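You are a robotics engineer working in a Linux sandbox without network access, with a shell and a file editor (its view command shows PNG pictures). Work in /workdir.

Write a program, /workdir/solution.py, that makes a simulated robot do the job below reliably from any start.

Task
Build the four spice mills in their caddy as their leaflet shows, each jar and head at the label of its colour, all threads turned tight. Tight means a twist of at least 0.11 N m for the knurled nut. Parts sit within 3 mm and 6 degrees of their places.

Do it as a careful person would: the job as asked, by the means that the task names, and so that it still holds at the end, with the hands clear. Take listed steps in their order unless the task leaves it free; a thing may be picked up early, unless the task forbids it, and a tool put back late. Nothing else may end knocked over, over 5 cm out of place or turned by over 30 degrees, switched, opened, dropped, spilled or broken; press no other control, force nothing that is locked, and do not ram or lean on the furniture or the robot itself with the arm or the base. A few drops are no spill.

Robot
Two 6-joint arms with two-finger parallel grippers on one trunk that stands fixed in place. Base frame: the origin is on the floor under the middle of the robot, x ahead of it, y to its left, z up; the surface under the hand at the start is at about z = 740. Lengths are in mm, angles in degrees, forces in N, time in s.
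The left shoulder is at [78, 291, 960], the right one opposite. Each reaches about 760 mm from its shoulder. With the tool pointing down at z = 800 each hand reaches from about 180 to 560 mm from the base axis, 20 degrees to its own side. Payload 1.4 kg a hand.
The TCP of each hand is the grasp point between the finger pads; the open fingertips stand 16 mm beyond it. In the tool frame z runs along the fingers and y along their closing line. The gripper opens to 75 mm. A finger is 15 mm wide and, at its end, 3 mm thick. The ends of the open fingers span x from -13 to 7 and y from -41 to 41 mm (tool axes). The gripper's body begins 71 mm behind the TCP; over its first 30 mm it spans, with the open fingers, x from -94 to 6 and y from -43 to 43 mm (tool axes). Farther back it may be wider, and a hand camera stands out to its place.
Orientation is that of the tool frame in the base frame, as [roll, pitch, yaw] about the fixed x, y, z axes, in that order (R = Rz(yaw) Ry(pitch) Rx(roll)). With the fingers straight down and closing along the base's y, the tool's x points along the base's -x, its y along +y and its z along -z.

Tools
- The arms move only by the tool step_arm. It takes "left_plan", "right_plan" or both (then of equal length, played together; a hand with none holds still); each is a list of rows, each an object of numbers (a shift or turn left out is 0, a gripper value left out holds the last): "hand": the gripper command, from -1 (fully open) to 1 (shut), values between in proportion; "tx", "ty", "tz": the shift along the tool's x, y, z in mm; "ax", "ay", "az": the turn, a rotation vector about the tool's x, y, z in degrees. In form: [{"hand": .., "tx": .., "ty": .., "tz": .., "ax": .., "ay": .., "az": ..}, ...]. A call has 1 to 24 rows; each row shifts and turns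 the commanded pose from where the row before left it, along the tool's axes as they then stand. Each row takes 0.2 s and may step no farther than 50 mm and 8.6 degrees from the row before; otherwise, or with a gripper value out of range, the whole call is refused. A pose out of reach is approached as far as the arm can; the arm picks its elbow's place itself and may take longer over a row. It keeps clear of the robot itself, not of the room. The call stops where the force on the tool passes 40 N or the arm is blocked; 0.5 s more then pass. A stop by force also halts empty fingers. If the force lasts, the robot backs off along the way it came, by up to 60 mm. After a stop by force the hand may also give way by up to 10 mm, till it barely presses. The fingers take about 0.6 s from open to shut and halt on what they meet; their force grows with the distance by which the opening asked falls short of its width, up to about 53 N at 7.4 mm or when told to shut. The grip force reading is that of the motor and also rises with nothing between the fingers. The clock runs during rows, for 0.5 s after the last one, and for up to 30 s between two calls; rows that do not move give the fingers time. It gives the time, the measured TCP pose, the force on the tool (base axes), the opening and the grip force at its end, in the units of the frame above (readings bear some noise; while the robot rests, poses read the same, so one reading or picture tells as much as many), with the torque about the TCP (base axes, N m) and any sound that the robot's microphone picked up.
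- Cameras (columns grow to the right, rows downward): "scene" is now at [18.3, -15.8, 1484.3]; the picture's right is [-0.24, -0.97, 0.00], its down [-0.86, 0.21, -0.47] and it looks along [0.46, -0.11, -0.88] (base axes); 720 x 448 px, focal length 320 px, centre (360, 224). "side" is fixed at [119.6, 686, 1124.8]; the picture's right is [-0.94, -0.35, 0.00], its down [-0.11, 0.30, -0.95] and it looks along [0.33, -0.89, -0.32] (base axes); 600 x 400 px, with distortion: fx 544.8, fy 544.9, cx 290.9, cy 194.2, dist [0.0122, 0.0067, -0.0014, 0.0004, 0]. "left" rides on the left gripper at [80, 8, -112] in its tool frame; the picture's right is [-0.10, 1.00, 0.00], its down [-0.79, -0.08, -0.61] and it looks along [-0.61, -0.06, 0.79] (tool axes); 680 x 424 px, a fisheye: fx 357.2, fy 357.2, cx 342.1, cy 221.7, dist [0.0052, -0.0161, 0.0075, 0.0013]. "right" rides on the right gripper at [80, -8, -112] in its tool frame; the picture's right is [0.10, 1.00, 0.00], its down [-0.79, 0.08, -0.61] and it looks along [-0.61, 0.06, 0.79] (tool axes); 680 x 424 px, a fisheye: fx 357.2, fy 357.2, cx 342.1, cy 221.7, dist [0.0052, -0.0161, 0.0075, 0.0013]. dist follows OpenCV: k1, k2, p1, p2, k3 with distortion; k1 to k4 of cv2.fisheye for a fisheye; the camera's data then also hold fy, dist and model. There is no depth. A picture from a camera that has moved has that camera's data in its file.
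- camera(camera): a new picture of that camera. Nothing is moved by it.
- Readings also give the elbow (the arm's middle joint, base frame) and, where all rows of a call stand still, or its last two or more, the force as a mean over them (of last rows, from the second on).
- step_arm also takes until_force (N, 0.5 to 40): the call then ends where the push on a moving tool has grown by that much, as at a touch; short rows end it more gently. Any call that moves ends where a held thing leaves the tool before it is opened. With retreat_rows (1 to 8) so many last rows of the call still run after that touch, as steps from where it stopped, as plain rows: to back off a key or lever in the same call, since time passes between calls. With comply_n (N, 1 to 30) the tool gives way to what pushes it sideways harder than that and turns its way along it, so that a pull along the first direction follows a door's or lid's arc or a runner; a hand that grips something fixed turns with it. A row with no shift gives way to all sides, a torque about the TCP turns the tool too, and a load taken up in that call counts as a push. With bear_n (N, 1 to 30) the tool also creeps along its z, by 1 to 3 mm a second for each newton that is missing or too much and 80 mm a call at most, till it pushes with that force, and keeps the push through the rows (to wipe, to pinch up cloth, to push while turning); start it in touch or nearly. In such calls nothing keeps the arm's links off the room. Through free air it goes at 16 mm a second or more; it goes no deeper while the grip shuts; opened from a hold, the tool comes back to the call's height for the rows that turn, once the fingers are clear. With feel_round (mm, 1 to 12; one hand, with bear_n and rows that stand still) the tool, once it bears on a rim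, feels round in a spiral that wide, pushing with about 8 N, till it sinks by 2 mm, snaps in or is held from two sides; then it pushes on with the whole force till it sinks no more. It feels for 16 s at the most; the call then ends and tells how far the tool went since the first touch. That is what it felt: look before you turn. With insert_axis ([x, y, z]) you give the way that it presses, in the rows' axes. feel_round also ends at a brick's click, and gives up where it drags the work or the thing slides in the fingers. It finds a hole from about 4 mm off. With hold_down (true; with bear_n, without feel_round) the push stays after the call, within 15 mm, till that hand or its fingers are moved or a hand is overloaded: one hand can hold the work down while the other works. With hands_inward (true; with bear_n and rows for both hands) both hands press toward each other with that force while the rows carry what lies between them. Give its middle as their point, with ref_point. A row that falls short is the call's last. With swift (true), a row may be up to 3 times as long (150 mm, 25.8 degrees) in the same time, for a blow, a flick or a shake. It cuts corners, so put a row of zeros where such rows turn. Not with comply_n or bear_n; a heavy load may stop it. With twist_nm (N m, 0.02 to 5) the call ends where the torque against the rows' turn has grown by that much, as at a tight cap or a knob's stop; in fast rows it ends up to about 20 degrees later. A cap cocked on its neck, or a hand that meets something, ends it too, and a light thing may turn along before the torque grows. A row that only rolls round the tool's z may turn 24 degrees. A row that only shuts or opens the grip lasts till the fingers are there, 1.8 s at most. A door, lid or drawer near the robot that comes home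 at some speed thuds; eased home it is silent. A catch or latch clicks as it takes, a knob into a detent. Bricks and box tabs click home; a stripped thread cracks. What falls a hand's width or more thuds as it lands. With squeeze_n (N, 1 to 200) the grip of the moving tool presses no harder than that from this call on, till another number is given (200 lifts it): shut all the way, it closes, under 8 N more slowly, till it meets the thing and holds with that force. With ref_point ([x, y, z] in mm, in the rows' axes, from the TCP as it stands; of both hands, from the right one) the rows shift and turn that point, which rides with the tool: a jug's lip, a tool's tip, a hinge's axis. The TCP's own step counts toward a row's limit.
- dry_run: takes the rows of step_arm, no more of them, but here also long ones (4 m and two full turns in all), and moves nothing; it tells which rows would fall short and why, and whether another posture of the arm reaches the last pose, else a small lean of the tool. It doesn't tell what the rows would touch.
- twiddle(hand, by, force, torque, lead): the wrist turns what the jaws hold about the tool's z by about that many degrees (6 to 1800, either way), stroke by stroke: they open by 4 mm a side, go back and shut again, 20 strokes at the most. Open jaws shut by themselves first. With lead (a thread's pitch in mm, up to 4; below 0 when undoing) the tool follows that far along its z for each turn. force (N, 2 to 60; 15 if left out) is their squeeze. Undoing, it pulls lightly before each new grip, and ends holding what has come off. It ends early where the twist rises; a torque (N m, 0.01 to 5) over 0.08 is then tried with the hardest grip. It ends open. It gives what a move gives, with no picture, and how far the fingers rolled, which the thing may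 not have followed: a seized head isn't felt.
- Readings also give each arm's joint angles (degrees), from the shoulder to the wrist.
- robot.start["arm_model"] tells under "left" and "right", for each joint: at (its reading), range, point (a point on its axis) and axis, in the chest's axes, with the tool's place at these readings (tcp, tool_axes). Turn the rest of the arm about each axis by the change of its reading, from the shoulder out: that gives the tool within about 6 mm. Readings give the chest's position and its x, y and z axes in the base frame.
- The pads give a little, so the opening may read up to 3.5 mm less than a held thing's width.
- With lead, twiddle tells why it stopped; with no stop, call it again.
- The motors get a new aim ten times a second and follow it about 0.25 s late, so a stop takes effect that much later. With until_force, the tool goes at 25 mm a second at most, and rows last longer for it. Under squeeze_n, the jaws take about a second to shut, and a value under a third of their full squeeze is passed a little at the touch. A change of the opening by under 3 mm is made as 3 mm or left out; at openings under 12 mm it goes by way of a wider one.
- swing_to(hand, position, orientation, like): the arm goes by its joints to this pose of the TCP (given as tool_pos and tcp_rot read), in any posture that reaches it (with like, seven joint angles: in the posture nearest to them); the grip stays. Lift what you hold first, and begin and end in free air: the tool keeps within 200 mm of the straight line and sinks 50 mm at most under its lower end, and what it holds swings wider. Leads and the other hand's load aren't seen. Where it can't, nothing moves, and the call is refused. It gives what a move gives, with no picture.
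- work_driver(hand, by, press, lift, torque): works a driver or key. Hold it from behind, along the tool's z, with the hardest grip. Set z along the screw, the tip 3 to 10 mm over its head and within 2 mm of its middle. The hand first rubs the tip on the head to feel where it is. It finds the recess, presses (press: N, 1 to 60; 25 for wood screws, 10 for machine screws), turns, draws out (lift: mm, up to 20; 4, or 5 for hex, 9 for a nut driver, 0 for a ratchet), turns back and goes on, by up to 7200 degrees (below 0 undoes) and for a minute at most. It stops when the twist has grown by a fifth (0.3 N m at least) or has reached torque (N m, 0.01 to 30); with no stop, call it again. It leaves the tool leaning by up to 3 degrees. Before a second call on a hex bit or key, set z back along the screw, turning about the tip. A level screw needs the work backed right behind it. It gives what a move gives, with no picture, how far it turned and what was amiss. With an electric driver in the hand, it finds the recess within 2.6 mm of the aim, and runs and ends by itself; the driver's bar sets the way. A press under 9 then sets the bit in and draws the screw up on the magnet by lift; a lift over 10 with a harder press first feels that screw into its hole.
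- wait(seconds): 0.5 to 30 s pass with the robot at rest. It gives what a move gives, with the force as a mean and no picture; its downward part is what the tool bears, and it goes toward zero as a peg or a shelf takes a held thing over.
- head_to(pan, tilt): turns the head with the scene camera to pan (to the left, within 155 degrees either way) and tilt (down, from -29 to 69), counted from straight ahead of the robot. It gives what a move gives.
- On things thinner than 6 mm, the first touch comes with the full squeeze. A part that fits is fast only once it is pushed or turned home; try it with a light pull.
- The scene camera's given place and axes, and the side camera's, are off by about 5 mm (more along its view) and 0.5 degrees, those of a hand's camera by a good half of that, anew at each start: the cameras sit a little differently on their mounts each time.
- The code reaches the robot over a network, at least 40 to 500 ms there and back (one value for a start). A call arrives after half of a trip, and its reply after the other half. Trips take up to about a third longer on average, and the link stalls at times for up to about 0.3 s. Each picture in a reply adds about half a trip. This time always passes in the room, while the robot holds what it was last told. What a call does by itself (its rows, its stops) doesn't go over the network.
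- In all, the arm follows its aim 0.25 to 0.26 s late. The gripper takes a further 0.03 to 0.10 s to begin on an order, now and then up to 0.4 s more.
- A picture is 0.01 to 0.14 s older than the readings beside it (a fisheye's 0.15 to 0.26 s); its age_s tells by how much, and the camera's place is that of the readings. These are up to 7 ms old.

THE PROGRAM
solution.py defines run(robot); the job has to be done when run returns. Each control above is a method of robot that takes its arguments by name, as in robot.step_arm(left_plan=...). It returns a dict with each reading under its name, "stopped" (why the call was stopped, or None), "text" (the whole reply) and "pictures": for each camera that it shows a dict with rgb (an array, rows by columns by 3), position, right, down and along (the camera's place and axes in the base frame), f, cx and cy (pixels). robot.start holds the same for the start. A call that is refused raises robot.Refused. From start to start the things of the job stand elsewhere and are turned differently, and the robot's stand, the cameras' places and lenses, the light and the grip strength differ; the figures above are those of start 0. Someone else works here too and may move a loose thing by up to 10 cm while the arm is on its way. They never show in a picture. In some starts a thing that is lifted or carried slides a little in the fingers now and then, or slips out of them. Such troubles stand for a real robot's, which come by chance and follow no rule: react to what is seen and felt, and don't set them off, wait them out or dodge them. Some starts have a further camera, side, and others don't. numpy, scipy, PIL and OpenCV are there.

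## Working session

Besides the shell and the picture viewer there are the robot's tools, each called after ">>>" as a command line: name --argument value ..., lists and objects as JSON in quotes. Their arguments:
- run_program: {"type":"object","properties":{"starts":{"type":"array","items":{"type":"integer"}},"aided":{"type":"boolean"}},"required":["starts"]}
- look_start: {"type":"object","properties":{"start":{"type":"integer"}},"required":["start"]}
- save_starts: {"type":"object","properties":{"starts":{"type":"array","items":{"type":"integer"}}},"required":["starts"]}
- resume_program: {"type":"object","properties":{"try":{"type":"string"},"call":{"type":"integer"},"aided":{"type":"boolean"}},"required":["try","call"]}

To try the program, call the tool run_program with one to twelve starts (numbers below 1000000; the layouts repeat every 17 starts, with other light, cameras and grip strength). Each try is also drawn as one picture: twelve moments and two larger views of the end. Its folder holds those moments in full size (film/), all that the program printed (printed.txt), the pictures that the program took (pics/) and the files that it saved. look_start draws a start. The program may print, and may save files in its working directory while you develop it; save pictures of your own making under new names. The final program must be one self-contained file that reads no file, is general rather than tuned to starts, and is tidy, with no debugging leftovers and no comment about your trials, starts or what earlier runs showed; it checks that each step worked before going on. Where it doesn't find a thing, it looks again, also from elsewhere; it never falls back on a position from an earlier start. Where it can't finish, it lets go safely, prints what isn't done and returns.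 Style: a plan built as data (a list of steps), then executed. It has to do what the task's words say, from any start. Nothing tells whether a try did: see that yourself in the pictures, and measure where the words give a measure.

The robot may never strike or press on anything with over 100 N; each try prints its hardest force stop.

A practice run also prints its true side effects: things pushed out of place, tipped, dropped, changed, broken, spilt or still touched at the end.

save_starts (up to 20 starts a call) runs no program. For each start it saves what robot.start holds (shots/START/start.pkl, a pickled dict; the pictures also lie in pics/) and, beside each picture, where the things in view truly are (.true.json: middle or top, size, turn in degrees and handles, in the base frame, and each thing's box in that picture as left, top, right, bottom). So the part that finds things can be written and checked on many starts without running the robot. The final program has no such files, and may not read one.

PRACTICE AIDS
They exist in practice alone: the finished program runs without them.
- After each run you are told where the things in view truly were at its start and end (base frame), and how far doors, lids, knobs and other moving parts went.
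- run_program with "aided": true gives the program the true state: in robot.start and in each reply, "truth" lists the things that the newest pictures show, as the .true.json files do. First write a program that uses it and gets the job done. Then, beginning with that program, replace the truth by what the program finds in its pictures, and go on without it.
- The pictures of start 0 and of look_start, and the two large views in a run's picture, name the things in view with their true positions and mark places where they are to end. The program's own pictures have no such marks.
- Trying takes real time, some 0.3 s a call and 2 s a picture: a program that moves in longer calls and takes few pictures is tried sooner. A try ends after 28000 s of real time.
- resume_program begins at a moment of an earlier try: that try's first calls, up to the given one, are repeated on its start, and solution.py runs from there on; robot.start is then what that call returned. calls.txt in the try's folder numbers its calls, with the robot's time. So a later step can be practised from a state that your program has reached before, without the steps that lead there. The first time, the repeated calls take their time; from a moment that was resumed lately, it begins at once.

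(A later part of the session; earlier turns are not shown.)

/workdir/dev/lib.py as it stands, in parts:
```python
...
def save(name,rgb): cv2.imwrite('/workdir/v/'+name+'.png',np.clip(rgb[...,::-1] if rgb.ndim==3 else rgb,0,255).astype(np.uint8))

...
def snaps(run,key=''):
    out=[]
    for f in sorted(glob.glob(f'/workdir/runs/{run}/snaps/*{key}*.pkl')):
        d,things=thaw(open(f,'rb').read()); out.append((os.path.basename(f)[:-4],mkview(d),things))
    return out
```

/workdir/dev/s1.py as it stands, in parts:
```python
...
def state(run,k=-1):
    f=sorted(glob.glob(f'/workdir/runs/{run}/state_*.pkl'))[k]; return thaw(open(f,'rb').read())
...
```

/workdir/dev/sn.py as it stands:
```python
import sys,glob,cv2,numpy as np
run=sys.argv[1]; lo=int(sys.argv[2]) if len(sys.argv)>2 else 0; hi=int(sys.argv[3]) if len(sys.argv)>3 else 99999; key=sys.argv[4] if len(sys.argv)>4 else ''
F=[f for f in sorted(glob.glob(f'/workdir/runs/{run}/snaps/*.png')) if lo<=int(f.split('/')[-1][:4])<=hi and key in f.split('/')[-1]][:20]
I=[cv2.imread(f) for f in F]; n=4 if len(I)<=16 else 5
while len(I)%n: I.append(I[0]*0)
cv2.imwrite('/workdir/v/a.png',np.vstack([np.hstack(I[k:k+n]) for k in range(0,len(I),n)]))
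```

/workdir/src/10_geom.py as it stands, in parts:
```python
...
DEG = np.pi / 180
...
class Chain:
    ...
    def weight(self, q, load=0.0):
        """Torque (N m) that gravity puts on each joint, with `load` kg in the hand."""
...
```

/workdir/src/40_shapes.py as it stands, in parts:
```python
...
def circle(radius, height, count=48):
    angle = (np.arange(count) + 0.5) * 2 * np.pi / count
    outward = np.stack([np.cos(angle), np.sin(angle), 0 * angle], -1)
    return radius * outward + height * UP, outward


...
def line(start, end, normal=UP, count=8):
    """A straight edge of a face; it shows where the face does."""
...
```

```bash
cd /workdir && cut -c1-190 runs/020_start0/log.txt | head -150
```

```text
[0] STEP 0 ('survey',) robot time 0.0 real 0
[52] calibration 0.59 0.56 [-0.61 -0.16  0.01  1.72 -2.34  4.65] [-0.43  0.96 -0.42  2.   -1.97  2.26] [0.18 0.12 0.13]
[52] jar [([429.0, 60.0, 740.0], 1.17, 14), ([292.0, 121.0, 741.0], 1.14, 6), ([476.0, 155.0, 739.0], 1.07, 10), ([304.0, 29.0, 741.0], 1.06, 6), ([300.0, -435.0, 736.0], 0.48, 3), ([453.0, 
[52] head [([495.0, -450.0, 739.0], 1.64, 5), ([288.0, -509.0, 741.0], 1.63, 3), ([315.0, -434.0, 741.0], 1.58, 3), ([421.0, -405.0, 740.0], 1.52, 6), ([428.0, 341.0, 740.0], 0.76, 3), ([419
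[52] ring [([339.0, -329.0, 741.0], 1.74, 5), ([354.0, -200.0, 741.0], 1.72, 10), ([281.0, -205.0, 742.0], 1.65, 6), ([305.0, -75.0, 742.0], 1.64, 7), ([579.0, -494.0, 736.0], 0.77, 2), ([38
[52] cone [([376.0, -95.0, 740.0], 1.33, 9), ([372.0, -155.0, 740.0], 1.32, 10), ([370.0, 158.0, 740.0], 1.27, 6), ([333.0, -264.0, 740.0], 1.24, 7), ([637.0, 368.0, 741.0], 0.63, 1), ([379.
[52] nut [([585.0, -498.0, 739.0], 1.35, 2), ([492.0, -392.0, 739.0], 1.34, 5), ([380.0, -485.0, 740.0], 1.33, 3), ([255.0, -281.0, 741.0], 1.11, 6), ([372.0, 330.0, 740.0], 0.49, 3), ([292.
[52] level [-0.57 -0.04] [ 362.48 -241.54  740.44] [0.6, 1.5, 0.2, 0.4, 0.2, 0.4, -0.3, -0.1, 0.2, -0.2, 0.0, 0.3, 0.8, 0.9, -0.4, -0.5, -0.6, -0.5, 0.3, -0.5, -0.2, -0.5]
[84] jar [([428.0, 60.0, 740.0], 1.12, 20), ([291.0, 120.0, 740.0], 1.09, 8), ([304.0, 29.0, 740.0], 1.06, 9), ([475.0, 155.0, 740.0], 1.02, 16), ([248.0, -501.0, 740.0], 0.28, 4), ([461.0, 
[84] head [([495.0, -450.0, 740.0], 1.49, 9), ([316.0, -435.0, 740.0], 1.46, 5), ([421.0, -405.0, 740.0], 1.44, 8), ([288.0, -510.0, 740.0], 1.41, 5), ([428.0, 342.0, 740.0], 0.74, 4), ([507
[84] ring [([354.0, -200.0, 740.0], 1.64, 13), ([305.0, -75.0, 740.0], 1.64, 9), ([339.0, -329.0, 740.0], 1.64, 7), ([281.0, -205.0, 740.0], 1.55, 8), ([506.0, 239.0, 740.0], 0.48, 7), ([577
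[84] cone [([371.0, -155.0, 740.0], 1.27, 13), ([376.0, -95.0, 740.0], 1.26, 14), ([369.0, 158.0, 740.0], 1.25, 10), ([332.0, -263.0, 740.0], 1.12, 11), ([437.0, 328.0, 740.0], 0.34, 4), ([3
[84] nut [([380.0, -486.0, 740.0], 1.1, 5), ([586.0, -498.0, 740.0], 1.09, 5), ([255.0, -281.0, 740.0], 1.08, 8), ([492.0, -392.0, 740.0], 1.06, 9), ([372.0, 330.0, 740.0], 0.47, 4), ([512.0
[84] head [array([43., 59., 90.]), array([201.,  99.,  98.]), array([ 81.5, 119.5,  85.5]), array([56. , 55. , 56.5])] ['blue', 'red', 'green', 'black']
[84] jar [array([84., 43., 41.]), array([55., 65., 82.]), array([51., 70., 51.]), array([29., 28., 29.])] ['red', 'blue', 'green', 'black']
[84] pockets [array([ 83.,  99., 126.]), array([143.,  79.,  77.]), array([99., 97., 93.]), array([ 99., 124.,  96.])] {'blue': 117.0, 'red': 39.0, 'black': -39.0, 'green': -117.0}
[84] STEP 1 ('clear_way',) robot time 194.0 real 146
[84] STEP 2 ('mount', 'jar') robot time 194.0 real 160
[84] CARRY green jar [303.5  29.  740. ] to green right lean 10 [(84, 65.0, 0.1), (0, 65.0, 0.0)] 180 
[87] spot green jar [ 0.18  0.54 -0.  ] 0.5 1.22
[87] neighbours [('jar', 1.13)]
[89] spot green jar [-0.32  0.49 -0.  ] -0.0 1.1
[91] spot green jar [-0.26  0.49 -0.  ] 0.2 1.1
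[94] take miss [ 0.62  0.97  2.59  0.57 -0.15  0.63] F[ 1.3  1.7 -1. ] Mz0.04 w68.0 g0.1 
[95] shut F[ 1.5  1.3 -0.2] Mz0.02 w44.7 g26.0 
[97] lifted [ 7.88  0.   63.87] F[ 0.2  0.1 -3. ] Mz-0.03 w44.7 g26.0 
[100] load jar [-1.18  0.22 -0.19] [ 0.16 -1.1   0.  ] 1.01 44.7
[100] spot caddy [ 0.33  0.31 -0.  ] 0.1 1.45
[103] load jar [-0.23  0.1  -0.08] [-0.05 -0.24  0.  ] 0.88 44.7
[103] spot caddy [-0.28 -0.37 -0.  ] -0.0 1.43
[105] load jar [-0.57  0.05  0.02] [-0.1  -0.29 -0.  ] 0.89 44.7
[105] spot caddy [ 0.05  0.31 -0.  ] 0.0 1.46
[106] lower 22.0 (0, 0) [-0.77 -0.79 20.55] F[-0.5  0.3  0. ] Mz0.01 w44.7 g26.3 
[107] lower 20.5 (0, 0) [-0.81 -0.34 20.17] F[-1.1 -0.2 -1. ] Mz0.08 w44.7 g25.7 
[108] lower 19.5 (0, 0) [-0.94 -0.46 20.05] F[-1.  -0.4 -0.2] Mz0.01 w44.7 g26.1 
[109] lower 8.5 (0, 0) [-3.26 -0.99 14.54] F[-3.3 -0.5  4.3] Mz0.08 w44.7 g26.7 
[110] lower 6.5 (0, 0) [-2.99 -0.82 14.52] F[-2.2 -0.5  5.7] Mz0.11 w44.7 g26.0 
[111] load jar [-0.64  0.11  0.02] [ 0.01 -0.45  0.  ] 0.97 44.7
[111] spot caddy [ 0.92  1.18 -0.  ] -0.0 1.11
[112] lower 8.5 (0, 0) [-3.42 -1.38 14.74] F[-2.6  1.   5.5] Mz-0.08 w44.7 g26.0 
[113] lower 6.5 (0, 0) [-3.58 -1.45 14.48] F[-3.9  0.7  5.3] Mz-0.11 w44.7 g25.8 
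[114] load jar [-0.19  0.07  0.1 ] [-0.08 -0.01  0.  ] 0.94 44.7
[114] spot caddy [ 0.26  0.08 -0.  ] -0.0 1.12
[115] lower 8.5 (2, 0) [-3.48 -1.58 14.63] F[-4.2  0.1  3.8] Mz-0.04 w44.7 g26.0 
[116] lower 6.5 (2, 0) [-3.05 -1.76 14.48] F[-3.4  0.6  5.2] Mz-0.06 w44.7 g26.3 
[117] load jar [-0.17  0.1   0.09] [-0.05 -0.08 -0.  ] 0.95 44.7
[117] spot caddy [ 0.5  -0.13 -0.  ] 0.0 1.06
[118] lower 8.5 (-2, 0) [-3.52 -0.93 14.49] F[-3.1 -0.1  5.7] Mz-0.04 w44.7 g25.7 
[119] lower 6.5 (-2, 0) [-3.23 -1.32 14.45] F[-3.9  0.1  6. ] Mz0.03 w44.7 g26.5 
[120] load jar [-0.17  0.04  0.09] [-0.04 -0.08 -0.  ] 0.96 44.7
[120] spot caddy [-0.19  0.25 -0.  ] 0.0 1.06
[121] lower 8.5 (0, 2) [-2.55 -0.92 14.67] F[-2.  -1.   4.9] Mz0.03 w44.7 g25.9 
[122] lower 6.5 (0, 2) [-2.55 -0.84 14.47] F[-2.8 -0.4  5.8] Mz0.03 w44.7 g25.7 
[123] load jar [-0.15  0.04  0.1 ] [-0.03 -0.03  0.  ] 0.99 44.7
[123] spot caddy [-0.01  0.73 -0.  ] 0.0 1.07
[124] lower 8.5 (0, -2) [-2.45 -3.14 14.44] F[-2.7  0.4  6.1] Mz-0.05 w44.7 g26.4 
[125] lower 6.5 (0, -2) [-2.75 -3.26 14.18] F[-3.4  1.1  5.9] Mz-0.06 w44.7 g26.3 
[126] load jar [0.08 0.01 0.03] [-0.    0.14  0.  ] 0.97 44.7
[126] spot caddy [ 0.45 -1.4   0.  ] -0.1 1.01
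[127] lower 8.5 (4, 0) [-2.91 -1.81 14.35] F[-3.3  0.3  6. ] Mz-0.02 w44.7 g25.8 
[128] lower 6.5 (4, 0) [-2.76 -1.   14.22] F[-1.2  0.3  6.5] Mz-0.06 w44.7 g25.5 
[129] load jar [-0.03  0.04  0.06] [-0.03  0.01  0.  ] 0.99 44.7
[129] spot caddy [ 0.2   0.43 -0.  ] 0.0 1.09
[130] lower 8.5 (-4, 0) [-3.22 -0.29 14.39] F[-2.5  0.6  5.4] Mz-0.03 w44.7 g26.2 
[131] lower 6.5 (-4, 0) [-3.21 -1.04 14.21] F[-3.3 -0.5  4.6] Mz0.01 w44.7 g26.0 
[132] load jar [-0.1   0.03  0.02] [-0.01 -0.1   0.  ] 0.99 44.7
[132] spot caddy [-0.36  0.14 -0.  ] -0.0 1.04
[132] TROUBLE the green jar does not go in
[135] load jar [ 0.15 -0.02 -0.01] [0.14 0.09 0.  ] 1.06 44.7
[137] load jar [-0.04 -0.06 -0.06] [ 0.04 -0.07  0.  ] 1.05 44.7
[139] load jar [ 0.04 -0.08 -0.01] [0.04 0.06 0.  ] 1.12 44.7
[140] lower 4.5 (0, 0) [ 0.51 -0.03  4.07] F[ 0.1  0.6 -0.2] Mz-0.05 w44.7 g25.5 
[141] lower 0 (0, 0) [-0.03 -0.    0.04] F[ 0.2 -2.1  4.2] Mz0.01 w44.7 g25.8 
[142] lower -2 (0, 0) [-0.02  0.1  -0.05] F[-0.3 -1.8  5.5] Mz0.04 w44.7 g25.4 
[145] CARRY green jar [ 310. -140.  740.] to green right lean 10 [(30, 65.0, 0.0), (0, 65.0, 0.0)] 180 
[147] spot green jar [-2.11 -3.22 -0.  ] -0.9 1.23
[147] neighbours [('ring', 1.83), ('ring', 1.73), ('cone', 1.41), ('cone', 1.56)]
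[149] spot green jar [-1.12  0.56 -0.  ] 0.2 1.15
[151] spot green jar [ 0.34  0.24 -0.  ] 0.1 1.02
[152] take miss [-0.74 -0.59  0.67 -0.25  0.25  0.12] F[-0.3  0.3  1.2] Mz0.03 w67.6 g0.1 
[153] shut F[ 1.1 -0.7  5.1] Mz0.02 w44.7 g25.8 
[155] lifted [ 9.85  0.   65.04] F[ 0.8  0.5 -3.6] Mz-0.04 w44.7 g25.4 
[157] load jar [-0.58  0.11 -0.1 ] [ 0.07 -0.47  0.  ] 1.06 44.7
[157] spot caddy [-1.3  -2.65  0.  ] -0.2 1.42
[160] load jar [-0.3   0.08  0.05] [-0.08 -0.24  0.  ] 0.91 44.7
[160] spot caddy [ 0.05  1.16 -0.  ] 0.1 1.46
[162] load jar [-0.32  0.03 -0.01] [-0.03 -0.17 -0.  ] 0.87 44.7
[162] spot caddy [0.08 0.54 0.  ] 0.0 1.41
[163] lower 22.0 (0, 0) [-1.63  0.05 20.37] F[-0.4 -0.9  0. ] Mz0.02 w44.7 g25.8 
[164] lower 20.5 (0, 0) [ 0.95  0.02 20.04] F[-0.8 -1.3 -0.3] Mz0.02 w44.7 g26.4 
[165] lower 19.5 (0, 0) [ 0.43  0.26 19.1 ] F[-0.1  0.4 -0.7] Mz0.03 w44.7 g25.4 
[166] lower 8.5 (0, 0) [-0.14  0.06  7.73] F[ 0.7 -0.3 -0.5] Mz-0.04 w44.7 g25.8 
[167] seated [ 0.33 -0.21  0.59] F[-0.4 -1.5  0.4] Mz-0.03 w44.7 g25.8 
[170] spot caddy [-0.03  0.26 -0.  ] 0.0 1.36
[170] seating green jar [ 0.88 -0.55 -1.26] height -1.26 slant 1.1 score 1.05
[172] STEP 3 ('clear_way',) robot time 368.8 real 298
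[172] STEP 4 ('mount', 'jar') robot time 368.8 real 312
[172] CARRY red jar [428.25  60.25 740.  ] to red right lean 15 [(29, 65.0, 0.1), (0, 65.0, 0.1)] 180 
[174] spot red jar [-0.84 -0.49 -0.  ] -1.4 1.27
[174] neighbours [('cone', 1.25)]
[176] spot red jar [-0.49  0.33 -0.  ] 0.1 1.2
[178] spot red jar [ 0.26 -0.34 -0.  ] 0.3 1.03
[181] take miss [ 0.51  0.36  0.81 -0.25 -0.04  1.1 ] F[-1.5 -2.4 -0.2] Mz0.03 w67.8 g0.0 
[182] shut F[-2.5 -1.7  1.7] Mz0.0 w45.4 g26.1 
[184] lifted [10.67  0.   63.36] F[ 1.1  2.7 -3.7] Mz-0.01 w45.4 g26.3 
[186] load jar [-0.13  0.06  0.31] [ 0.09 -0.23  0.  ] 1.11 45.4
[186] spot caddy [ 0.53 -2.35 -0.  ] -0.2 1.42
[189] load jar [-0.16  0.07  0.13] [-0.03 -0.03 -0.  ] 1.08 45.4
[189] spot caddy [-0.46  2.14 -0.  ] 0.1 1.43
[191] load jar [-0.09 -0.01  0.08] [ 0.01 -0.02 -0.  ] 1.06 45.4
[191] spot caddy [-0.48 -0.29 -0.  ] 0.0 1.47
[192] lower 22.0 (0, 0) [-1.99 -1.08 19.04] F[-1.   0.1 -2.2] Mz-0.02 w45.4 g26.0 
[193] lower 20.5 (0, 0) [-1.33 -0.67 19.11] F[-2.4 -0.8 -2.1] Mz0.08 w45.4 g31.4 
[194] lower 19.5 (0, 0) [ 0.93  1.71 19.15] F[-2.7 -0.7 -1.8] Mz0.03 w45.4 g31.3 
[195] lower 8.5 (0, 0) [ 0.86  0.83 14.26] F[-4.7 -2.4  2.1] Mz-0.11 w45.4 g30.7 
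[196] lower 6.5 (0, 0) [ 0.75  0.63 14.17] F[-4.8 -2.4  2.8] Mz-0.14 w45.4 g30.7 
[197] load jar [-0.18  0.02  0.09] [-0.04 -0.17  0.  ] 1.02 45.4
[197] spot caddy [ 1.15 -1.89 -0.  ] -0.0 1.12
[198] lower 8.5 (0, 0) [-0.13  2.75 13.98] F[-3.3 -1.9  1.6] Mz-0.03 w45.4 g31.1 
[199] lower 6.5 (0, 0) [-0.13  2.15 13.58] F[-5.2 -1.7  3.6] Mz-0.06 w45.4 g31.0 
[200] load jar [-0.1   0.01  0.05] [-0.04 -0.09  0.  ] 1.0 45.4
[200] spot caddy [-0.07 -0.81 -0.  ] 0.1 1.1
[201] lower 8.5 (2, 0) [ 0.09  3.16 13.65] F[-4.7 -1.5  2.6] Mz-0.03 w45.1 g30.5 
[202] lower 6.5 (2, 0) [ 0.19  3.15 13.54] F[-5.2 -2.3  2.7] Mz-0.06 w45.1 g31.1 
[203] load jar [0.01 0.05 0.06] [-0.03  0.02 -0.  ] 1.0 45.1
[203] spot caddy [ 0.07  0.15 -0.  ] 0.0 1.07
[204] lower 8.5 (-2, 0) [ 0.33  2.05 13.68] F[-4.  -1.3  2.9] Mz-0.15 w45.1 g31.1 
[205] lower 6.5 (-2, 0) [-1.27  1.72  2.58] F[-0.7 -0.6 -1.8] Mz0.03 w45.1 g30.5 
[206] seated [-0.23  1.19  0.44] F[ 3.6  1.6 -2.1] Mz-0.03 w45.1 g30.7 
[209] spot caddy [ 2.15  2.34 -0.  ] -0.0 1.14
[209] seating red jar [ 1.2  -0.45 -1.73] height -1.73 slant 2.2 score 1.18
[211] STEP 5 ('clear_way',) robot time 446.5 real 370
[211] STEP 6 ('mount', 'jar') robot time 446.5 real 385
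[211] CARRY blue jar [290.75 120.5  740.  ] to blue right lean 5 [(17, 65.0, 0.3), (0, 65.0, 0.1)] 180 
[211] TIGHT WAY -3.9
[214] spot blue jar [ 0.96  0.75 -0.  ] 0.0 1.17
[214] neighbours []
[216] spot blue jar [-0.72  0.28 -0.  ] -0.2 1.26
[218] spot blue jar [-0.31 -0.1   0.  ] 0.4 1.18
[221] take miss [-0.01 -0.31  1.56  0.12  0.51  0.14] F[-0.2 -1.7  1. ] Mz0.02 w68.0 g0.0 
[222] shut F[-1.6 -4.5  0.4] Mz0.01 w45.1 g25.5 
[224] lifted [ 2.02  0.   64.62] F[ 1.9  2.4 -2.1] Mz-0.1 w45.1 g25.6 
[224] TIGHT WAY -5.9
[226] load jar [ 0.39  0.46 -0.15] [0.19 0.14 0.  ] 1.12 45.1
[226] spot caddy [-2.68  0.63 -0.  ] 0.1 1.42
[229] load jar [ 0.23  0.09 -0.14] [0.04 0.1  0.  ] 1.09 45.1
[229] spot caddy [ 1.21 -0.46 -0.  ] -0.0 1.33
[231] load jar [ 0.16  0.09 -0.05] [-0.01  0.06  0.  ] 1.06 45.1
[231] spot caddy [-0.25 -0.52 -0.  ] 0.0 1.34
[232] lower 22.0 (0, 0) [-0.46 -1.42 21.7 ] F[ 2.8  2.2 -2.5] Mz0.01 w45.1 g31.7 
```

```bash
cd /workdir && cut -c1-150 runs/020_start0/log.txt | sed -n '151,600p' | grep -v -E "neighbours|load |spot " | awk 'NR<190'; grep -n "take miss" runs/020_start0/log.txt | tail -8 | cut -c1-150
```

```text
[233] lower 20.5 (0, 0) [-1.55 -0.25 19.7 ] F[ 5.3  3.8 -2.5] Mz-0.05 w45.1 g31.4 
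[234] lower 19.5 (0, 0) [-0.96 -0.37 20.12] F[-1.2 -0.1 -3.4] Mz-0.02 w45.1 g31.6 
[235] lower 8.5 (0, 0) [-1.31  0.56 12.34] F[-1.9 -0.6  1.4] Mz-0.07 w45.1 g30.7 
[236] seated [-1.    0.21 -0.76] F[ 0.8 -0.1  4. ] Mz0.02 w44.9 g30.4 
[239] seating blue jar [-0.18 -0.26 -0.93] height -0.93 slant 0.5 score 1.22
[241] STEP 7 ('clear_way',) robot time 510.1 real 422
[241] STEP 8 ('mount', 'jar') robot time 510.1 real 436
[241] CARRY black jar [474.75 154.75 740.  ] to black left lean 10 [(6, 65.0, 0.1), (-30, 65.0, 0.0)] 180 [380.  40. 740.]
[241] TIGHT WAY -0.8
[249] take miss [ 1.14  0.76  0.16  0.1  -0.28 -0.06] F[ 0.3 -0.5  1.1] Mz0.0 w68.0 g0.0 
[250] shut F[-0.2  1.1  5.6] Mz-0.01 w44.9 g26.4 
[252] lifted [ 5.31  0.   63.64] F[ 0.5  0.4 -3.2] Mz0.03 w44.9 g26.1 
[259] lower 4.5 (0, 0) [-0.96 -0.07  3.76] F[ 0.6 -0.9  0.1] Mz0.03 w44.9 g26.0 
[260] lower 3 (0, 0) [0.1  0.04 3.71] F[-1.  -0.8  0.2] Mz0.0 w44.9 g26.1 
[261] lower 0 (0, 0) [ 0.56 -0.96  0.53] F[-0.1 -1.  -0.2] Mz-0.04 w44.9 g26.0 
[262] lower -2 (0, 0) [ 0.34 -1.06  0.34] F[ 0.6 -0.2  5.1] Mz0.07 w44.9 g25.9 
[265] CARRY black jar [380.  40. 740.] to black right lean 5 [(60, 65.0, 0.1), (0, 65.0, 0.4)] 180 
[275] take miss [-1.94 -1.2   0.36 -0.3   0.15  1.96] F[-3.4 -2.3  0. ] Mz0.05 w68.0 g0.0 
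[276] shut F[-3.5 -3.5  0.9] Mz0.02 w44.7 g26.1 
[278] lifted [ 6.28  0.   65.66] F[ 0.1  0.  -3.7] Mz0.0 w44.7 g26.0 
[278] TIGHT WAY -1.0
[287] lower 22.0 (0, 0) [-0.64 -0.02 22.86] F[-3.9 -1.2 -2.4] Mz0.0 w44.7 g26.2 
[288] lower 8.5 (0, 0) [-0.86  0.5  13.44] F[-3.7 -0.7 -0.6] Mz0.0 w44.7 g26.4 
[289] lower 6.5 (0, 0) [-2.38 -0.06  9.01] F[-3.4 -0.9 -2. ] Mz-0.02 w44.7 g26.4 
[290] seated [-1.04 -0.78 -0.12] F[ 4.7  1.4 -2.6] Mz-0.04 w44.7 g26.5 
[293] seating black jar [-0.17  0.04 -2.29] height -2.29 slant 1.2 score 1.01
[295] STEP 9 ('mount', 'ring') robot time 623.9 real 512
[295] CARRY ring [304.75 -74.75 740.  ] to green right lean 10 [(45, 45.0, 0.0), (0, 65.0, 0.0)] 180 
[295] TIGHT WAY -1.4
[302] take miss [-3.28 -1.05 -2.47 -0.96  0.88  0.49] F[ 2.9  0.6 -0.9] Mz0.01 w45.8 g0.0 
[302] TROUBLE the fingers do not get down to the ring
[304] CARRY ring [306.23 -72.64 740.  ] to blue right lean 10 [(45, 45.0, 0.0), (30, 65.0, 0.0)] 180 
[311] take miss [-0.26 -1.76 -0.04 -0.34  0.81  0.15] F[ 2.2  1.2 -0.9] Mz-0.02 w45.8 g0.1 
[312] shut F[ 1.   0.4 -0.2] Mz-0.01 w29.4 g8.7 
[313] lifted [ 4.46  0.   26.1 ] F[-0.4  0.6 -2.4] Mz-0.05 w29.4 g9.5 
[320] lower 10.8 (0, 0) [ 0.47 -0.64 11.5 ] F[-1.4 -0.8  1. ] Mz-0.05 w29.4 g8.9 
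[321] lower 0.5 (0, 0) [ 0.21  0.48 -0.32] F[-0.5  0.1  0.2] Mz0.03 w29.4 g9.5 
[324] seating ring [-0.01  0.01  0.28] height 0.28 slant 0.9 score 1.56
[326] STEP 10 ('mount', 'ring') robot time 691.7 real 564
[326] CARRY ring [ 354.  -200.5  740. ] to red right lean 10 [(38, 45.0, 0.0), (22, 65.0, 0.0)] 180 
[333] take miss [ 0.16  0.51  1.1  -0.28 -0.08 -0.56] F[-0.4 -0.5  1.3] Mz-0.06 w44.5 g0.1 
[334] shut F[0.2 0.  4.5] Mz-0.02 w29.4 g14.2 
[335] lifted [ 2.48  0.   24.32] F[ 0.3 -1.4 -1.8] Mz0.08 w29.4 g13.3 
[342] lower 10.8 (0, 0) [-0.33 -0.39  6.52] F[-2.6 -0.5 -0.2] Mz-0.05 w29.4 g13.4 
[343] lower 0.5 (0, 0) [0.95 0.79 2.56] F[-0.8  0.7  1. ] Mz0.03 w29.4 g13.0 
[346] seating ring [ 0.03 -0.02  0.46] height 0.46 slant 0.9 score 1.67
[348] STEP 11 ('mount', 'ring') robot time 734.5 real 597
[348] CARRY ring [ 280.75 -205.25  740.  ] to green right lean 10 [(45, 65.0, 0.1), (0, 65.0, 0.0)] 180 
[356] take miss [-0.2   0.27  0.13 -0.27  0.28  0.86] F[ 1.  -0.9  1.7] Mz0.02 w44.5 g0.1 
[357] shut F[-0.2  0.2  5. ] Mz-0.02 w29.6 g13.5 
[359] lifted [-0.1   0.   24.24] F[ 0.3  0.7 -1.3] Mz-0.03 w29.6 g13.3 
[366] lower 10.8 (0, 0) [-1.35 -0.39  9.89] F[-0.9  0.1  0.7] Mz-0.04 w29.6 g13.5 
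[367] lower 9.3 (0, 0) [0.72 0.51 9.48] F[0.2 0.2 0.6] Mz0.0 w29.6 g13.6 
[368] lower 8.3 (0, 0) [ 0.02 -0.12  7.68] F[0.2 0.2 0.5] Mz-0.01 w29.6 g12.8 
[369] lower 0.5 (0, 0) [-0.04  0.24 -0.83] F[0.9 0.6 1.6] Mz0.0 w29.6 g13.2 
[372] seating ring [-0.03 -0.01 -0.  ] height -0.0 slant 0.7 score 1.62
[374] STEP 12 ('mount', 'ring') robot time 779.2 real 629
[374] CARRY ring [ 338.75 -328.75  740.  ] to black right lean 10 [(45, 45.0, 0.3), (15, 65.0, 0.0)] 180 
[381] take miss [-0.41 -0.1   1.65 -0.28  0.6  -0.25] F[-0.4  0.1  2. ] Mz-0.04 w44.5 g0.1 
[382] shut F[-0.6 -1.1  4.1] Mz-0.05 w29.6 g9.0 
[383] lifted [ 1.93  0.   23.99] F[-0.1 -0.2 -2.5] Mz0.01 w29.6 g9.1 
[390] lower 10.8 (0, 0) [-1.07  0.22 10.13] F[-0.5 -0.1  0.4] Mz-0.02 w29.6 g9.0 
[391] lower 9.3 (0, 0) [-1.17  0.07  7.8 ] F[ 0.  -0.3  1.4] Mz-0.01 w29.6 g9.2 
[392] lower 8.3 (0, 0) [0.98 0.33 7.19] F[0.8 0.4 1.3] Mz-0.02 w29.6 g8.7 
[393] lower 0.5 (0, 0) [1.31 0.25 1.41] F[-0.8  0.1  0.2] Mz-0.03 w29.6 g9.8 
[396] seating ring [ 0.05 -0.12  0.72] height 0.72 slant 0.8 score 1.6
[398] STEP 13 ('mount', 'cone') robot time 819.5 real 657
[398] CARRY cone [ 332.5  -263.25  740.  ] to black right lean 10 [(7, 45.0, 0.0), (15, 65.0, 0.0)] 180 
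[405] take miss [-2.25 -0.06 -2.72 -0.09  0.82  0.87] F[ 1.9 -0.8 -0.4] Mz0.03 w33.0 g0.1 
[406] shut F[2.1 0.5 1.2] Mz0.04 w14.1 g10.6 
[407] lifted [ 7.36  0.   37.03] F[ 0.3  0.3 -2.5] Mz-0.02 w14.1 g11.1 
[414] lower 39.0 (0, 0) [ 1.16  0.56 39.61] F[-1.8 -0.3 -0.2] Mz-0.01 w14.1 g10.9 
[415] lower 37.5 (0, 0) [ 1.06  0.36 38.21] F[0.1 0.3 0.8] Mz-0.01 w14.1 g10.5 
[416] lower 36.5 (0, 0) [-0.17 -0.1  36.89] F[-0.6 -0.6  0.5] Mz-0.05 w14.1 g11.1 
[417] lower 25.5 (0, 0) [11.84  2.06 29.89] F[1.6 1.2 3.8] Mz0.0 w13.9 g10.6 
[418] lower 23.5 (0, 0) [ 4.52  1.99 25.77] F[3.1 0.2 5.2] Mz0.02 w13.9 g10.6 
[419] seated [13.06  3.78 22.28] F[ 0.  -0.4 10.4] Mz-0.05 w13.9 g10.3 
[419] TROUBLE the black cone sticks on its way in
[425] lower 4.5 (0, 0) [ 0.23 -0.53  4.4 ] F[0.4 0.  2.2] Mz-0.01 w13.9 g10.4 
[426] lower 0 (0, 0) [1.08 0.64 1.52] F[-0.4  0.   2. ] Mz0.03 w13.9 g10.6 
[427] lower -2 (0, 0) [1.38 0.96 1.41] F[-0.6  0.1  2.6] Mz0.04 w13.9 g10.5 
[429] CARRY cone [360.   0. 740.] to black right lean 10 [(45, 45.0, 0.0), (15, 65.0, 0.0)] 180 
[434] take miss [-0.05 -0.24 -0.75 -0.34  0.24 -0.35] F[0.  0.2 1.5] Mz0.04 w31.9 g0.1 
[435] shut F[-1.2  1.   3.9] Mz0.03 w13.9 g13.7 
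[436] lifted [ 2.91  0.   34.9 ] F[ 0.2  0.1 -2.1] Mz0.04 w13.9 g13.4 
[443] lower 39.0 (0, 0) [-0.23 -0.06 39.47] F[3.8 0.8 1. ] Mz-0.06 w13.9 g13.4 
[444] lower 25.5 (0, 0) [-0.59  0.09 25.25] F[-0.7  0.4  0.8] Mz-0.01 w13.9 g13.9 
[445] seated [-0.38 -0.39  4.13] F[ 4.4  1.  -0.7] Mz0.0 w13.9 g13.6 
[448] seating cone [-0.01 -0.03 -0.82] height -0.82 slant 1.5 score 0.65
[450] STEP 14 ('mount', 'cone') robot time 942.1 real 774
[450] CARRY cone [ 371.   -154.75  740.  ] to red right lean 15 [(15, 45.0, 0.1), (22, 65.0, 0.0)] 180 
[455] take miss [ 0.26  0.91  0.64 -0.23 -0.05  1.15] F[-0.5  0.4  1.5] Mz0.05 w32.8 g0.0 
[456] shut F[-0.5  0.1  3.4] Mz0.02 w14.1 g11.3 
[457] lifted [ 4.72  0.   34.22] F[ 0.   0.2 -2.2] Mz-0.02 w14.1 g11.9 
[464] lower 39.0 (0, 0) [ 0.03  0.28 39.77] F[ 0.3 -1.1  0.6] Mz-0.02 w14.1 g11.3 
[465] lower 25.5 (0, 0) [-1.24 -0.57 23.11] F[-1.  -0.8 -0.2] Mz-0.02 w14.1 g11.1 
[466] seated [-0.62  0.06  4.31] F[-0.5  0.6  1.1] Mz0.01 w14.1 g11.3 
[469] seating cone [ 0.03 -0.04  0.28] height 0.28 slant 0.4 score 0.63
[471] STEP 15 ('mount', 'cone') robot time 982.7 real 810
[471] CARRY cone [375.75 -94.75 740.  ] to green right lean 15 [(22, 45.0, 0.1), (0, 65.0, 0.0)] 180 
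[477] take miss [-0.17 -0.02  0.45 -0.07  0.13 -0.91] F[ 0.2 -0.1  1.5] Mz-0.04 w32.1 g0.0 
[478] shut F[-1.1 -0.6  4.4] Mz-0.01 w14.1 g13.8 
[479] lifted [ 3.83  0.   33.91] F[ 0.7  0.  -1.8] Mz0.02 w14.1 g13.3 
[486] lower 39.0 (0, 0) [-0.72  0.1  38.41] F[ 0.1 -0.3  0.5] Mz0.04 w14.1 g13.7 
[487] lower 25.5 (0, 0) [ 0.03  0.27 24.14] F[ 0.3 -0.2  1.5] Mz0.01 w14.1 g13.3 
[488] seated [0.05 0.23 5.23] F[-1.1 -0.2  0.7] Mz-0.02 w14.1 g13.2 
[491] seating cone [-0.03  0.05 -0.15] height -0.15 slant 0.5 score 0.81
[493] STEP 16 ('mount', 'cone') robot time 1021.7 real 845
[493] CARRY cone [369. 158. 740.] to blue right lean 20 [(53, 45.0, 0.4), (30, 65.0, 0.2)] 180 
[500] take miss [1.35 4.34 3.13 0.96 1.24 0.36] F[-1.8 -4.5  1.7] Mz0.0 w32.1 g0.1 
[500] TROUBLE the fingers do not get down to the cone
[502] CARRY cone [368.69 158.7  740.  ] to blue right lean 20 [(53, 45.0, 0.4), (30, 65.0, 0.2)] 180 
[509] take miss [ 3.59  5.86  6.06  1.36 -0.7  -0.72] F[-2.1 -3.8  0.2] Mz0.0 w31.1 g0.0 
[509] TROUBLE the fingers do not get down to the cone
[511] CARRY cone [368.   158.13 740.  ] to blue right lean 20 [(53, 45.0, 0.3), (30, 65.0, 0.2)] 180 
[518] take miss [ 2.79  6.81  7.19  1.97 -0.37  0.41] F[-2.5 -0.6 -0.5] Mz-0.07 w33.2 g0.1 
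[518] TROUBLE the fingers do not get down to the cone
[520] CARRY cone [368.21 158.2  740.  ] to blue right lean 20 [(53, 45.0, 0.3), (30, 65.0, 0.2)] 180 
[527] take miss [ 2.16  4.49  2.93  1.18 -0.64 -0.19] F[-0.1 -1.7  0.2] Mz0.02 w31.9 g0.1 
[527] TROUBLE the fingers do not get down to the cone
[529] CARRY cone [368.09 157.8  740.  ] to blue right lean 20 [(53, 45.0, 0.3), (30, 65.0, 0.2)] 180 
[536] take miss [ 2.15  4.45  4.1   1.9  -0.89  1.64] F[-3.  -4.6  1.1] Mz0.02 w31.1 g0.1 
[536] TROUBLE the fingers do not get down to the cone
[538] CARRY cone [367.58 157.07 740.  ] to blue right lean 20 [(53, 45.0, 0.3), (30, 65.0, 0.2)] 180 
[545] take miss [ 1.63  2.12  3.51  1.17 -0.85  0.24] F[-2.3 -1.2  0.1] Mz0.0 w33.0 g0.1 
[545] TROUBLE the fingers do not get down to the cone
[545] GAVE UP the fingers do not get down to the cone
329:[455] take miss [ 0.26  0.91  0.64 -0.23 -0.05  1.15] F[-0.5  0.4  1.5] Mz0.05 w32.8 g0.0 
348:[477] take miss [-0.17 -0.02  0.45 -0.07  0.13 -0.91] F[ 0.2 -0.1  1.5] Mz-0.04 w32.1 g0.0 
367:[500] take miss [1.35 4.34 3.13 0.96 1.24 0.36] F[-1.8 -4.5  1.7] Mz0.0 w32.1 g0.1 
373:[509] take miss [ 3.59  5.86  6.06  1.36 -0.7  -0.72] F[-2.1 -3.8  0.2] Mz0.0 w31.1 g0.0 
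379:[518] take miss [ 2.79  6.81  7.19  1.97 -0.37  0.41] F[-2.5 -0.6 -0.5] Mz-0.07 w33.2 g0.1 
385:[527] take miss [ 2.16  4.49  2.93  1.18 -0.64 -0.19] F[-0.1 -1.7  0.2] Mz0.02 w31.9 g0.1 
391:[536] take miss [ 2.15  4.45  4.1   1.9  -0.89  1.64] F[-3.  -4.6  1.1] Mz0.02 w31.1 g0.1 
397:[545] take miss [ 1.63  2.12  3.51  1.17 -0.85  0.24] F[-2.3 -1.2  0.1] Mz0.0 w33.0 g0.1 
```

```bash
cd /workdir && grep -E "STEP|TROUB|CARRY|spot caddy|seating|TIGHT" runs/020_start1/log.txt | cut -c1-140 | tail -50; python dev/sn.py 020_start1 0 999 spot_caddy
```

```text
[0] STEP 0 ('survey',) robot time 0.0 real 0
[80] STEP 1 ('clear_way',) robot time 198.0 real 148
[99] STEP 2 ('mount', 'jar') robot time 265.4 real 207
[99] CARRY green jar [329.75  40.   740.  ] to green right lean 10 [(81, 65.0, 0.1), (1, 65.0, 0.0)] 180 
[99] TIGHT WAY -0.3
[110] TIGHT WAY -9.2
[113] spot caddy [ 0.59 -0.31 -0.  ] -0.0 1.35
[116] spot caddy [ 0.44  0.29 -0.  ] 0.0 1.38
[118] spot caddy [-0.71 -0.01 -0.  ] -0.0 1.37
[122] spot caddy [ 1.33  1.24 -0.  ] -0.0 0.94
[127] spot caddy [-0.73 -1.26 -0.  ] 0.0 1.37
[127] seating green jar [-0.46 -0.   -1.25] height -1.25 slant 0.3 score 0.99
[129] STEP 3 ('clear_way',) robot time 320.7 real 249
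[129] STEP 4 ('mount', 'jar') robot time 320.7 real 260
[129] CARRY red jar [340.25 -35.   740.  ] to red right lean 10 [(23, 65.0, 0.1), (0, 65.0, 0.1)] 180 
[141] spot caddy [-0.14 -0.05 -0.  ] -0.0 1.27
[144] spot caddy [ 0.32  0.44 -0.  ] -0.1 1.26
[146] spot caddy [ 0.26 -0.1  -0.  ] 0.0 1.28
[153] spot caddy [-0.66 -0.02  0.  ] -0.0 1.35
[153] seating red jar [1.24 0.01 1.3 ] height 1.3 slant 1.3 score 1.02
[155] STEP 5 ('clear_way',) robot time 374.2 real 299
[155] STEP 6 ('mount', 'jar') robot time 374.2 real 311
[155] CARRY blue jar [351.75 144.   740.  ] to blue right lean 20 [(45, 65.0, 0.2), (90, 65.0, 0.8)] 180 
[167] TIGHT WAY -8.1
[170] spot caddy [-0.  0. -0.] 0.0 0.0
[170] TROUBLE the caddy is not where it was
[171] TIGHT WAY -0.1
[185] CARRY blue jar [300. 150. 740.] to blue right lean 15 [(60, 65.0, 0.0), (90, 65.0, 0.6)] 180 
[195] TIGHT WAY -7.6
[198] spot caddy [ 0. -0. -0.] 0.0 0.0
[198] TROUBLE the caddy is not where it was
[213] CARRY blue jar [300. 150. 740.] to blue right lean 15 [(60, 65.0, 0.0), (90, 65.0, 0.6)] 180 
[224] TIGHT WAY -7.6
[227] spot caddy [ 0. -0. -0.] 0.0 0.0
[227] TROUBLE the caddy is not where it was
[227] TIGHT WAY -10.7
[242] CARRY blue jar [300. 150. 740.] to blue right lean 15 [(60, 65.0, 0.0), (90, 65.0, 0.6)] 180 
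[252] TIGHT WAY -7.7
[255] spot caddy [ 0. -0. -0.] 0.0 0.0
[255] TROUBLE the caddy is not where it was
[255] TIGHT WAY -9.1
[269] CARRY blue jar [300. 150. 740.] to blue right lean 15 [(60, 65.0, 0.0), (90, 65.0, 0.6)] 180 
[281] TIGHT WAY -7.6
[284] spot caddy [ 0.01  0.   -0.  ] 0.0 0.0
[284] TROUBLE the caddy is not where it was
[284] TIGHT WAY -9.5
[297] CARRY blue jar [300. 150. 740.] to blue right lean 15 [(60, 65.0, 0.0), (90, 65.0, 0.6)] 180 
[309] TIGHT WAY -7.7
[312] spot caddy [ 0. -0. -0.] 0.0 0.0
[312] TROUBLE the caddy is not where it was
```

View /workdir/v/a.png

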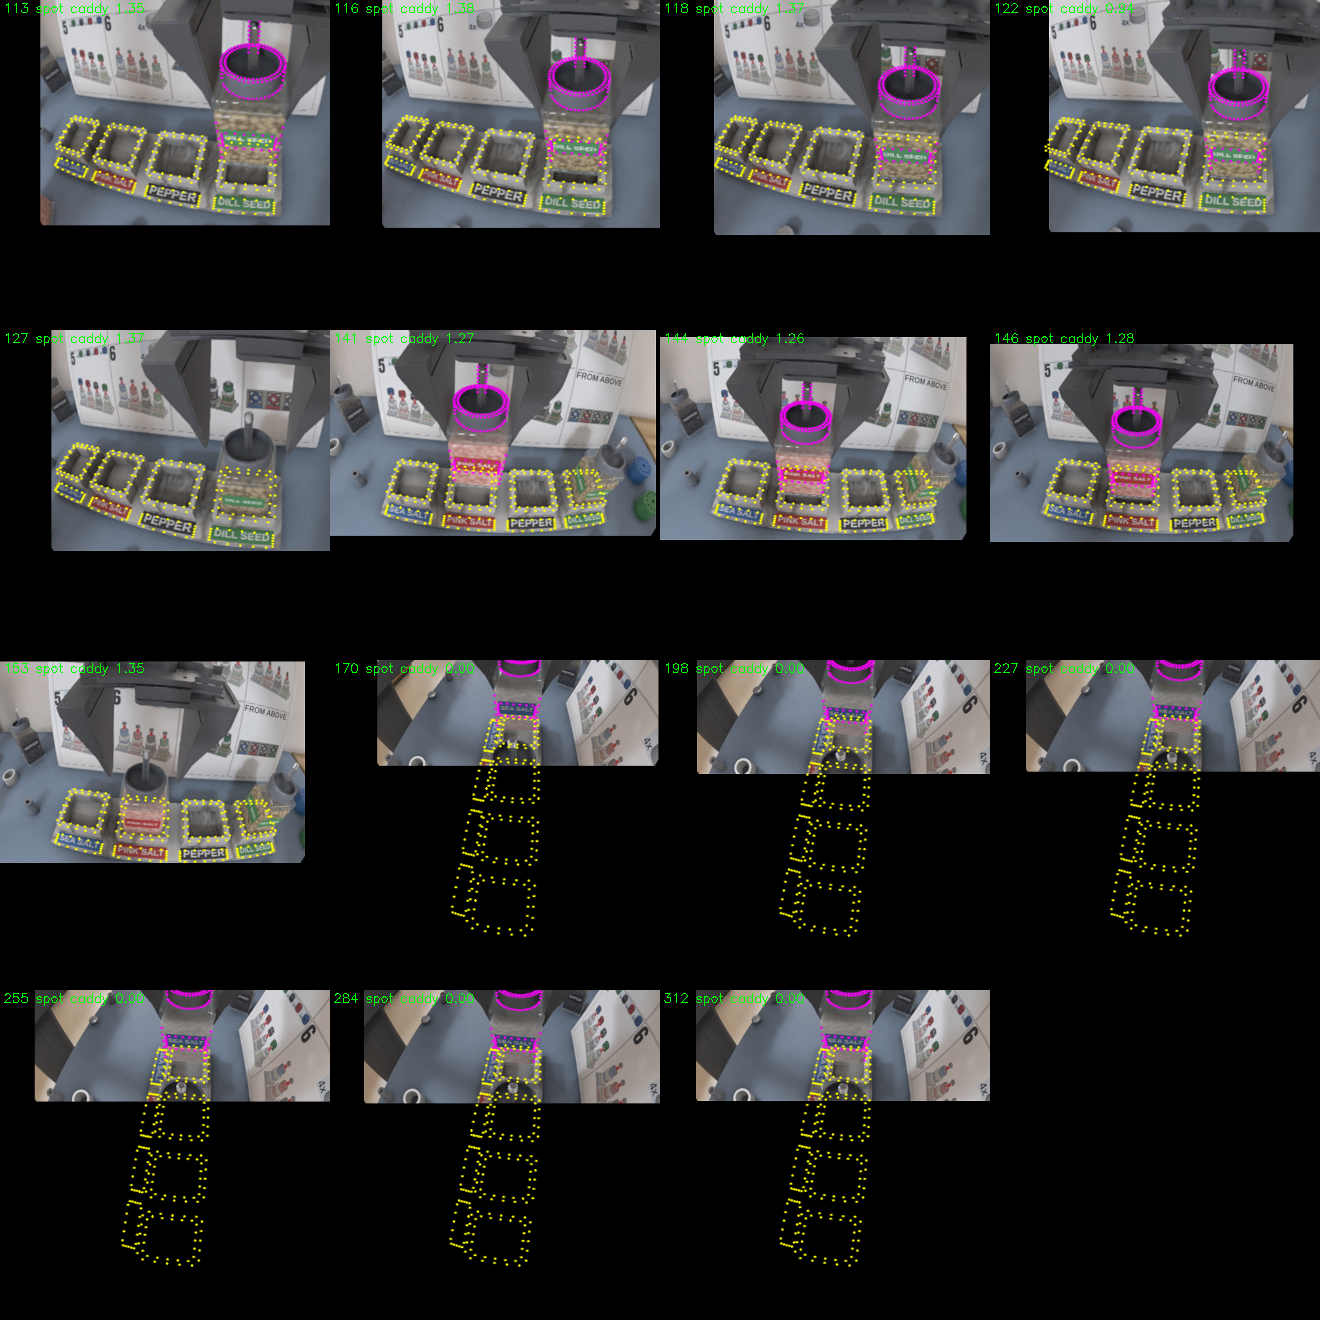

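```bash
cd /workdir/dev && cat plot.py; head -5 ../runs/020_start0/calls.txt | cut -c1-300; cat > l1.py <<'E'
from s1 import *
import glob
R=[]
for run in ('020_start0','020_start1'):
    j=state(run); seen=set()
    for n,v,t in snaps(run):
        if n[:4] in seen or v.side!='right': continue
        seen.add(n[:4]); q,lag=v.raw; R.append((int(run[-1]),int(n[:4]),j.arms['right'].chain.weight(q),lag/DEG))
    print(j.arms['right'].ahead/DEG,j.arms['right'].behind/DEG)
W=np.array([r[2] for r in R]); L=np.array([r[3] for r in R]); S=np.array([r[0] for r in R])
im=np.full((700,1200,3),255,np.uint8)
for k in range(6):
    x0,y0=400*(k%3),350*(k//3); w=W[:,k] if k else W[:,1]; lo,hi=w.min()-.01,w.max()+.01
    cv2.putText(im,f'J{k+1} tau {lo:.1f}..{hi:.1f}',(x0+5,y0+15),0,.5,(0,0,0))
    for y in range(-4,5): cv2.line(im,(x0+10,y0+175-40*y),(x0+390,y0+175-40*y),(0,0,0) if y==0 else (210,210,210))
    for a,b,s in zip(w,L[:,k],S): cv2.circle(im,(int(x0+10+380*(a-lo)/(hi-lo)),int(y0+175-40*b)),2,((255,0,0),(0,0,255))[s],-1)
save('a',im)
for r in R:
    if r[0]==0 and r[1]>492: print(r[1:])
E
python l1.py
```

```text
import numpy as np, cv2
def plot(series, w=420, h=300, title=''):
    im=np.full((h,w,3),255,np.uint8); P=np.vstack([np.c_[s[0],s[1]] for s in series]); lo=np.nanmin(P,0); hi=np.nanmax(P,0); hi=np.where(hi>lo,hi,lo+1)
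    f=lambda x,y:(int(40+(x-lo[0])/(hi[0]-lo[0])*(w-50)),int(h-20-(y-lo[1])/(hi[1]-lo[1])*(h-40)))
    for t in np.linspace(lo[1],hi[1],5):
        cv2.line(im,f(lo[0],t),f(hi[0],t),(225,225,225)); cv2.putText(im,f'{t:.2f}',(0,f(lo[0],t)[1]),0,.35,(0,0,0))
    for t in np.linspace(lo[0],hi[0],5): cv2.putText(im,f'{t:.1f}',(f(t,0)[0]-15,h-5),0,.35,(0,0,0))
    for s,c in zip(series,[(255,0,0),(0,0,255),(0,150,0),(200,0,200),(0,150,200),(0,0,0)]*4):
        pts=[f(x,y) for x,y in zip(s[0],s[1]) if np.isfinite(x+y)]
        if len(s)<3: cv2.polylines(im,[np.array(pts)],False,c,1,cv2.LINE_AA)
        for p in pts: cv2.circle(im,p,1,c,-1)
    cv2.putText(im,title,(50,12),0,.45,(0,0,0)); return im
1 4.0 s step_arm
2 8.0 s step_arm
3 10.4 s step_arm
4 10.5 s camera
5 13.3 s step_arm
[0.8  2.48 0.19 2.13 0.91 0.98] [-0.09 -1.08 -2.09 -1.24 -1.03 -0.3 ]
[0.5  1.06 1.8  0.25 1.01 0.69] [-0.37 -2.86 -0.19 -2.27 -0.68 -0.76]
(495, array([ 0.22, 13.06,  5.62,  0.55, -0.03,  0.  ]), array([-0.06,  3.57, -4.5 ,  0.07,  0.71,  0.6 ]))
(497, array([ 0.22, 13.09,  5.53,  0.53, -0.03,  0.  ]), array([-0.59,  3.59, -2.98,  0.23, -0.76, -0.67]))
(504, array([ 0.22, 13.12,  5.59,  0.52, -0.03,  0.  ]), array([-0.57,  3.7 , -4.73,  0.05, -0.93, -0.46]))
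(506, array([ 0.22, 13.18,  5.5 ,  0.5 , -0.03,  0.  ]), array([-0.57,  2.89, -1.38, -0.71, -0.86, -0.38]))
(513, array([ 0.22, 13.13,  5.59,  0.52, -0.03,  0.  ]), array([ 0.26,  3.1 , -3.51, -0.41, -0.57,  0.85]))
(515, array([ 0.22, 13.21,  5.51,  0.51, -0.03,  0.  ]), array([-0.35,  2.84, -1.12, -0.57, -0.53, -0.31]))
(522, array([ 0.22, 13.13,  5.59,  0.52, -0.03,  0.  ]), array([ 0.18,  3.03, -3.58, -0.21, -0.82,  0.83]))
(524, array([ 0.22, 13.2 ,  5.5 ,  0.5 , -0.03,  0.  ]), array([-0.21,  2.54, -1.13, -0.71,  1.03, -0.19]))
(531, array([ 0.22, 13.12,  5.59,  0.52, -0.03,  0.  ]), array([ 0.21,  3.06, -3.3 , -0.47, -0.83,  0.92]))
(533, array([ 0.22, 13.21,  5.49,  0.48, -0.03,  0.  ]), array([-0.24,  2.59, -1.31, -0.94,  1.05, -0.26]))
(540, array([ 0.22, 13.11,  5.58,  0.51, -0.03,  0.  ]), array([-0.04,  2.71, -2.51, -1.09, -0.73, -0.3 ]))
(542, array([ 0.22, 13.23,  5.52,  0.5 , -0.03,  0.  ]), array([-0.12,  2.61, -0.6 , -0.95,  0.87, -0.37]))
```

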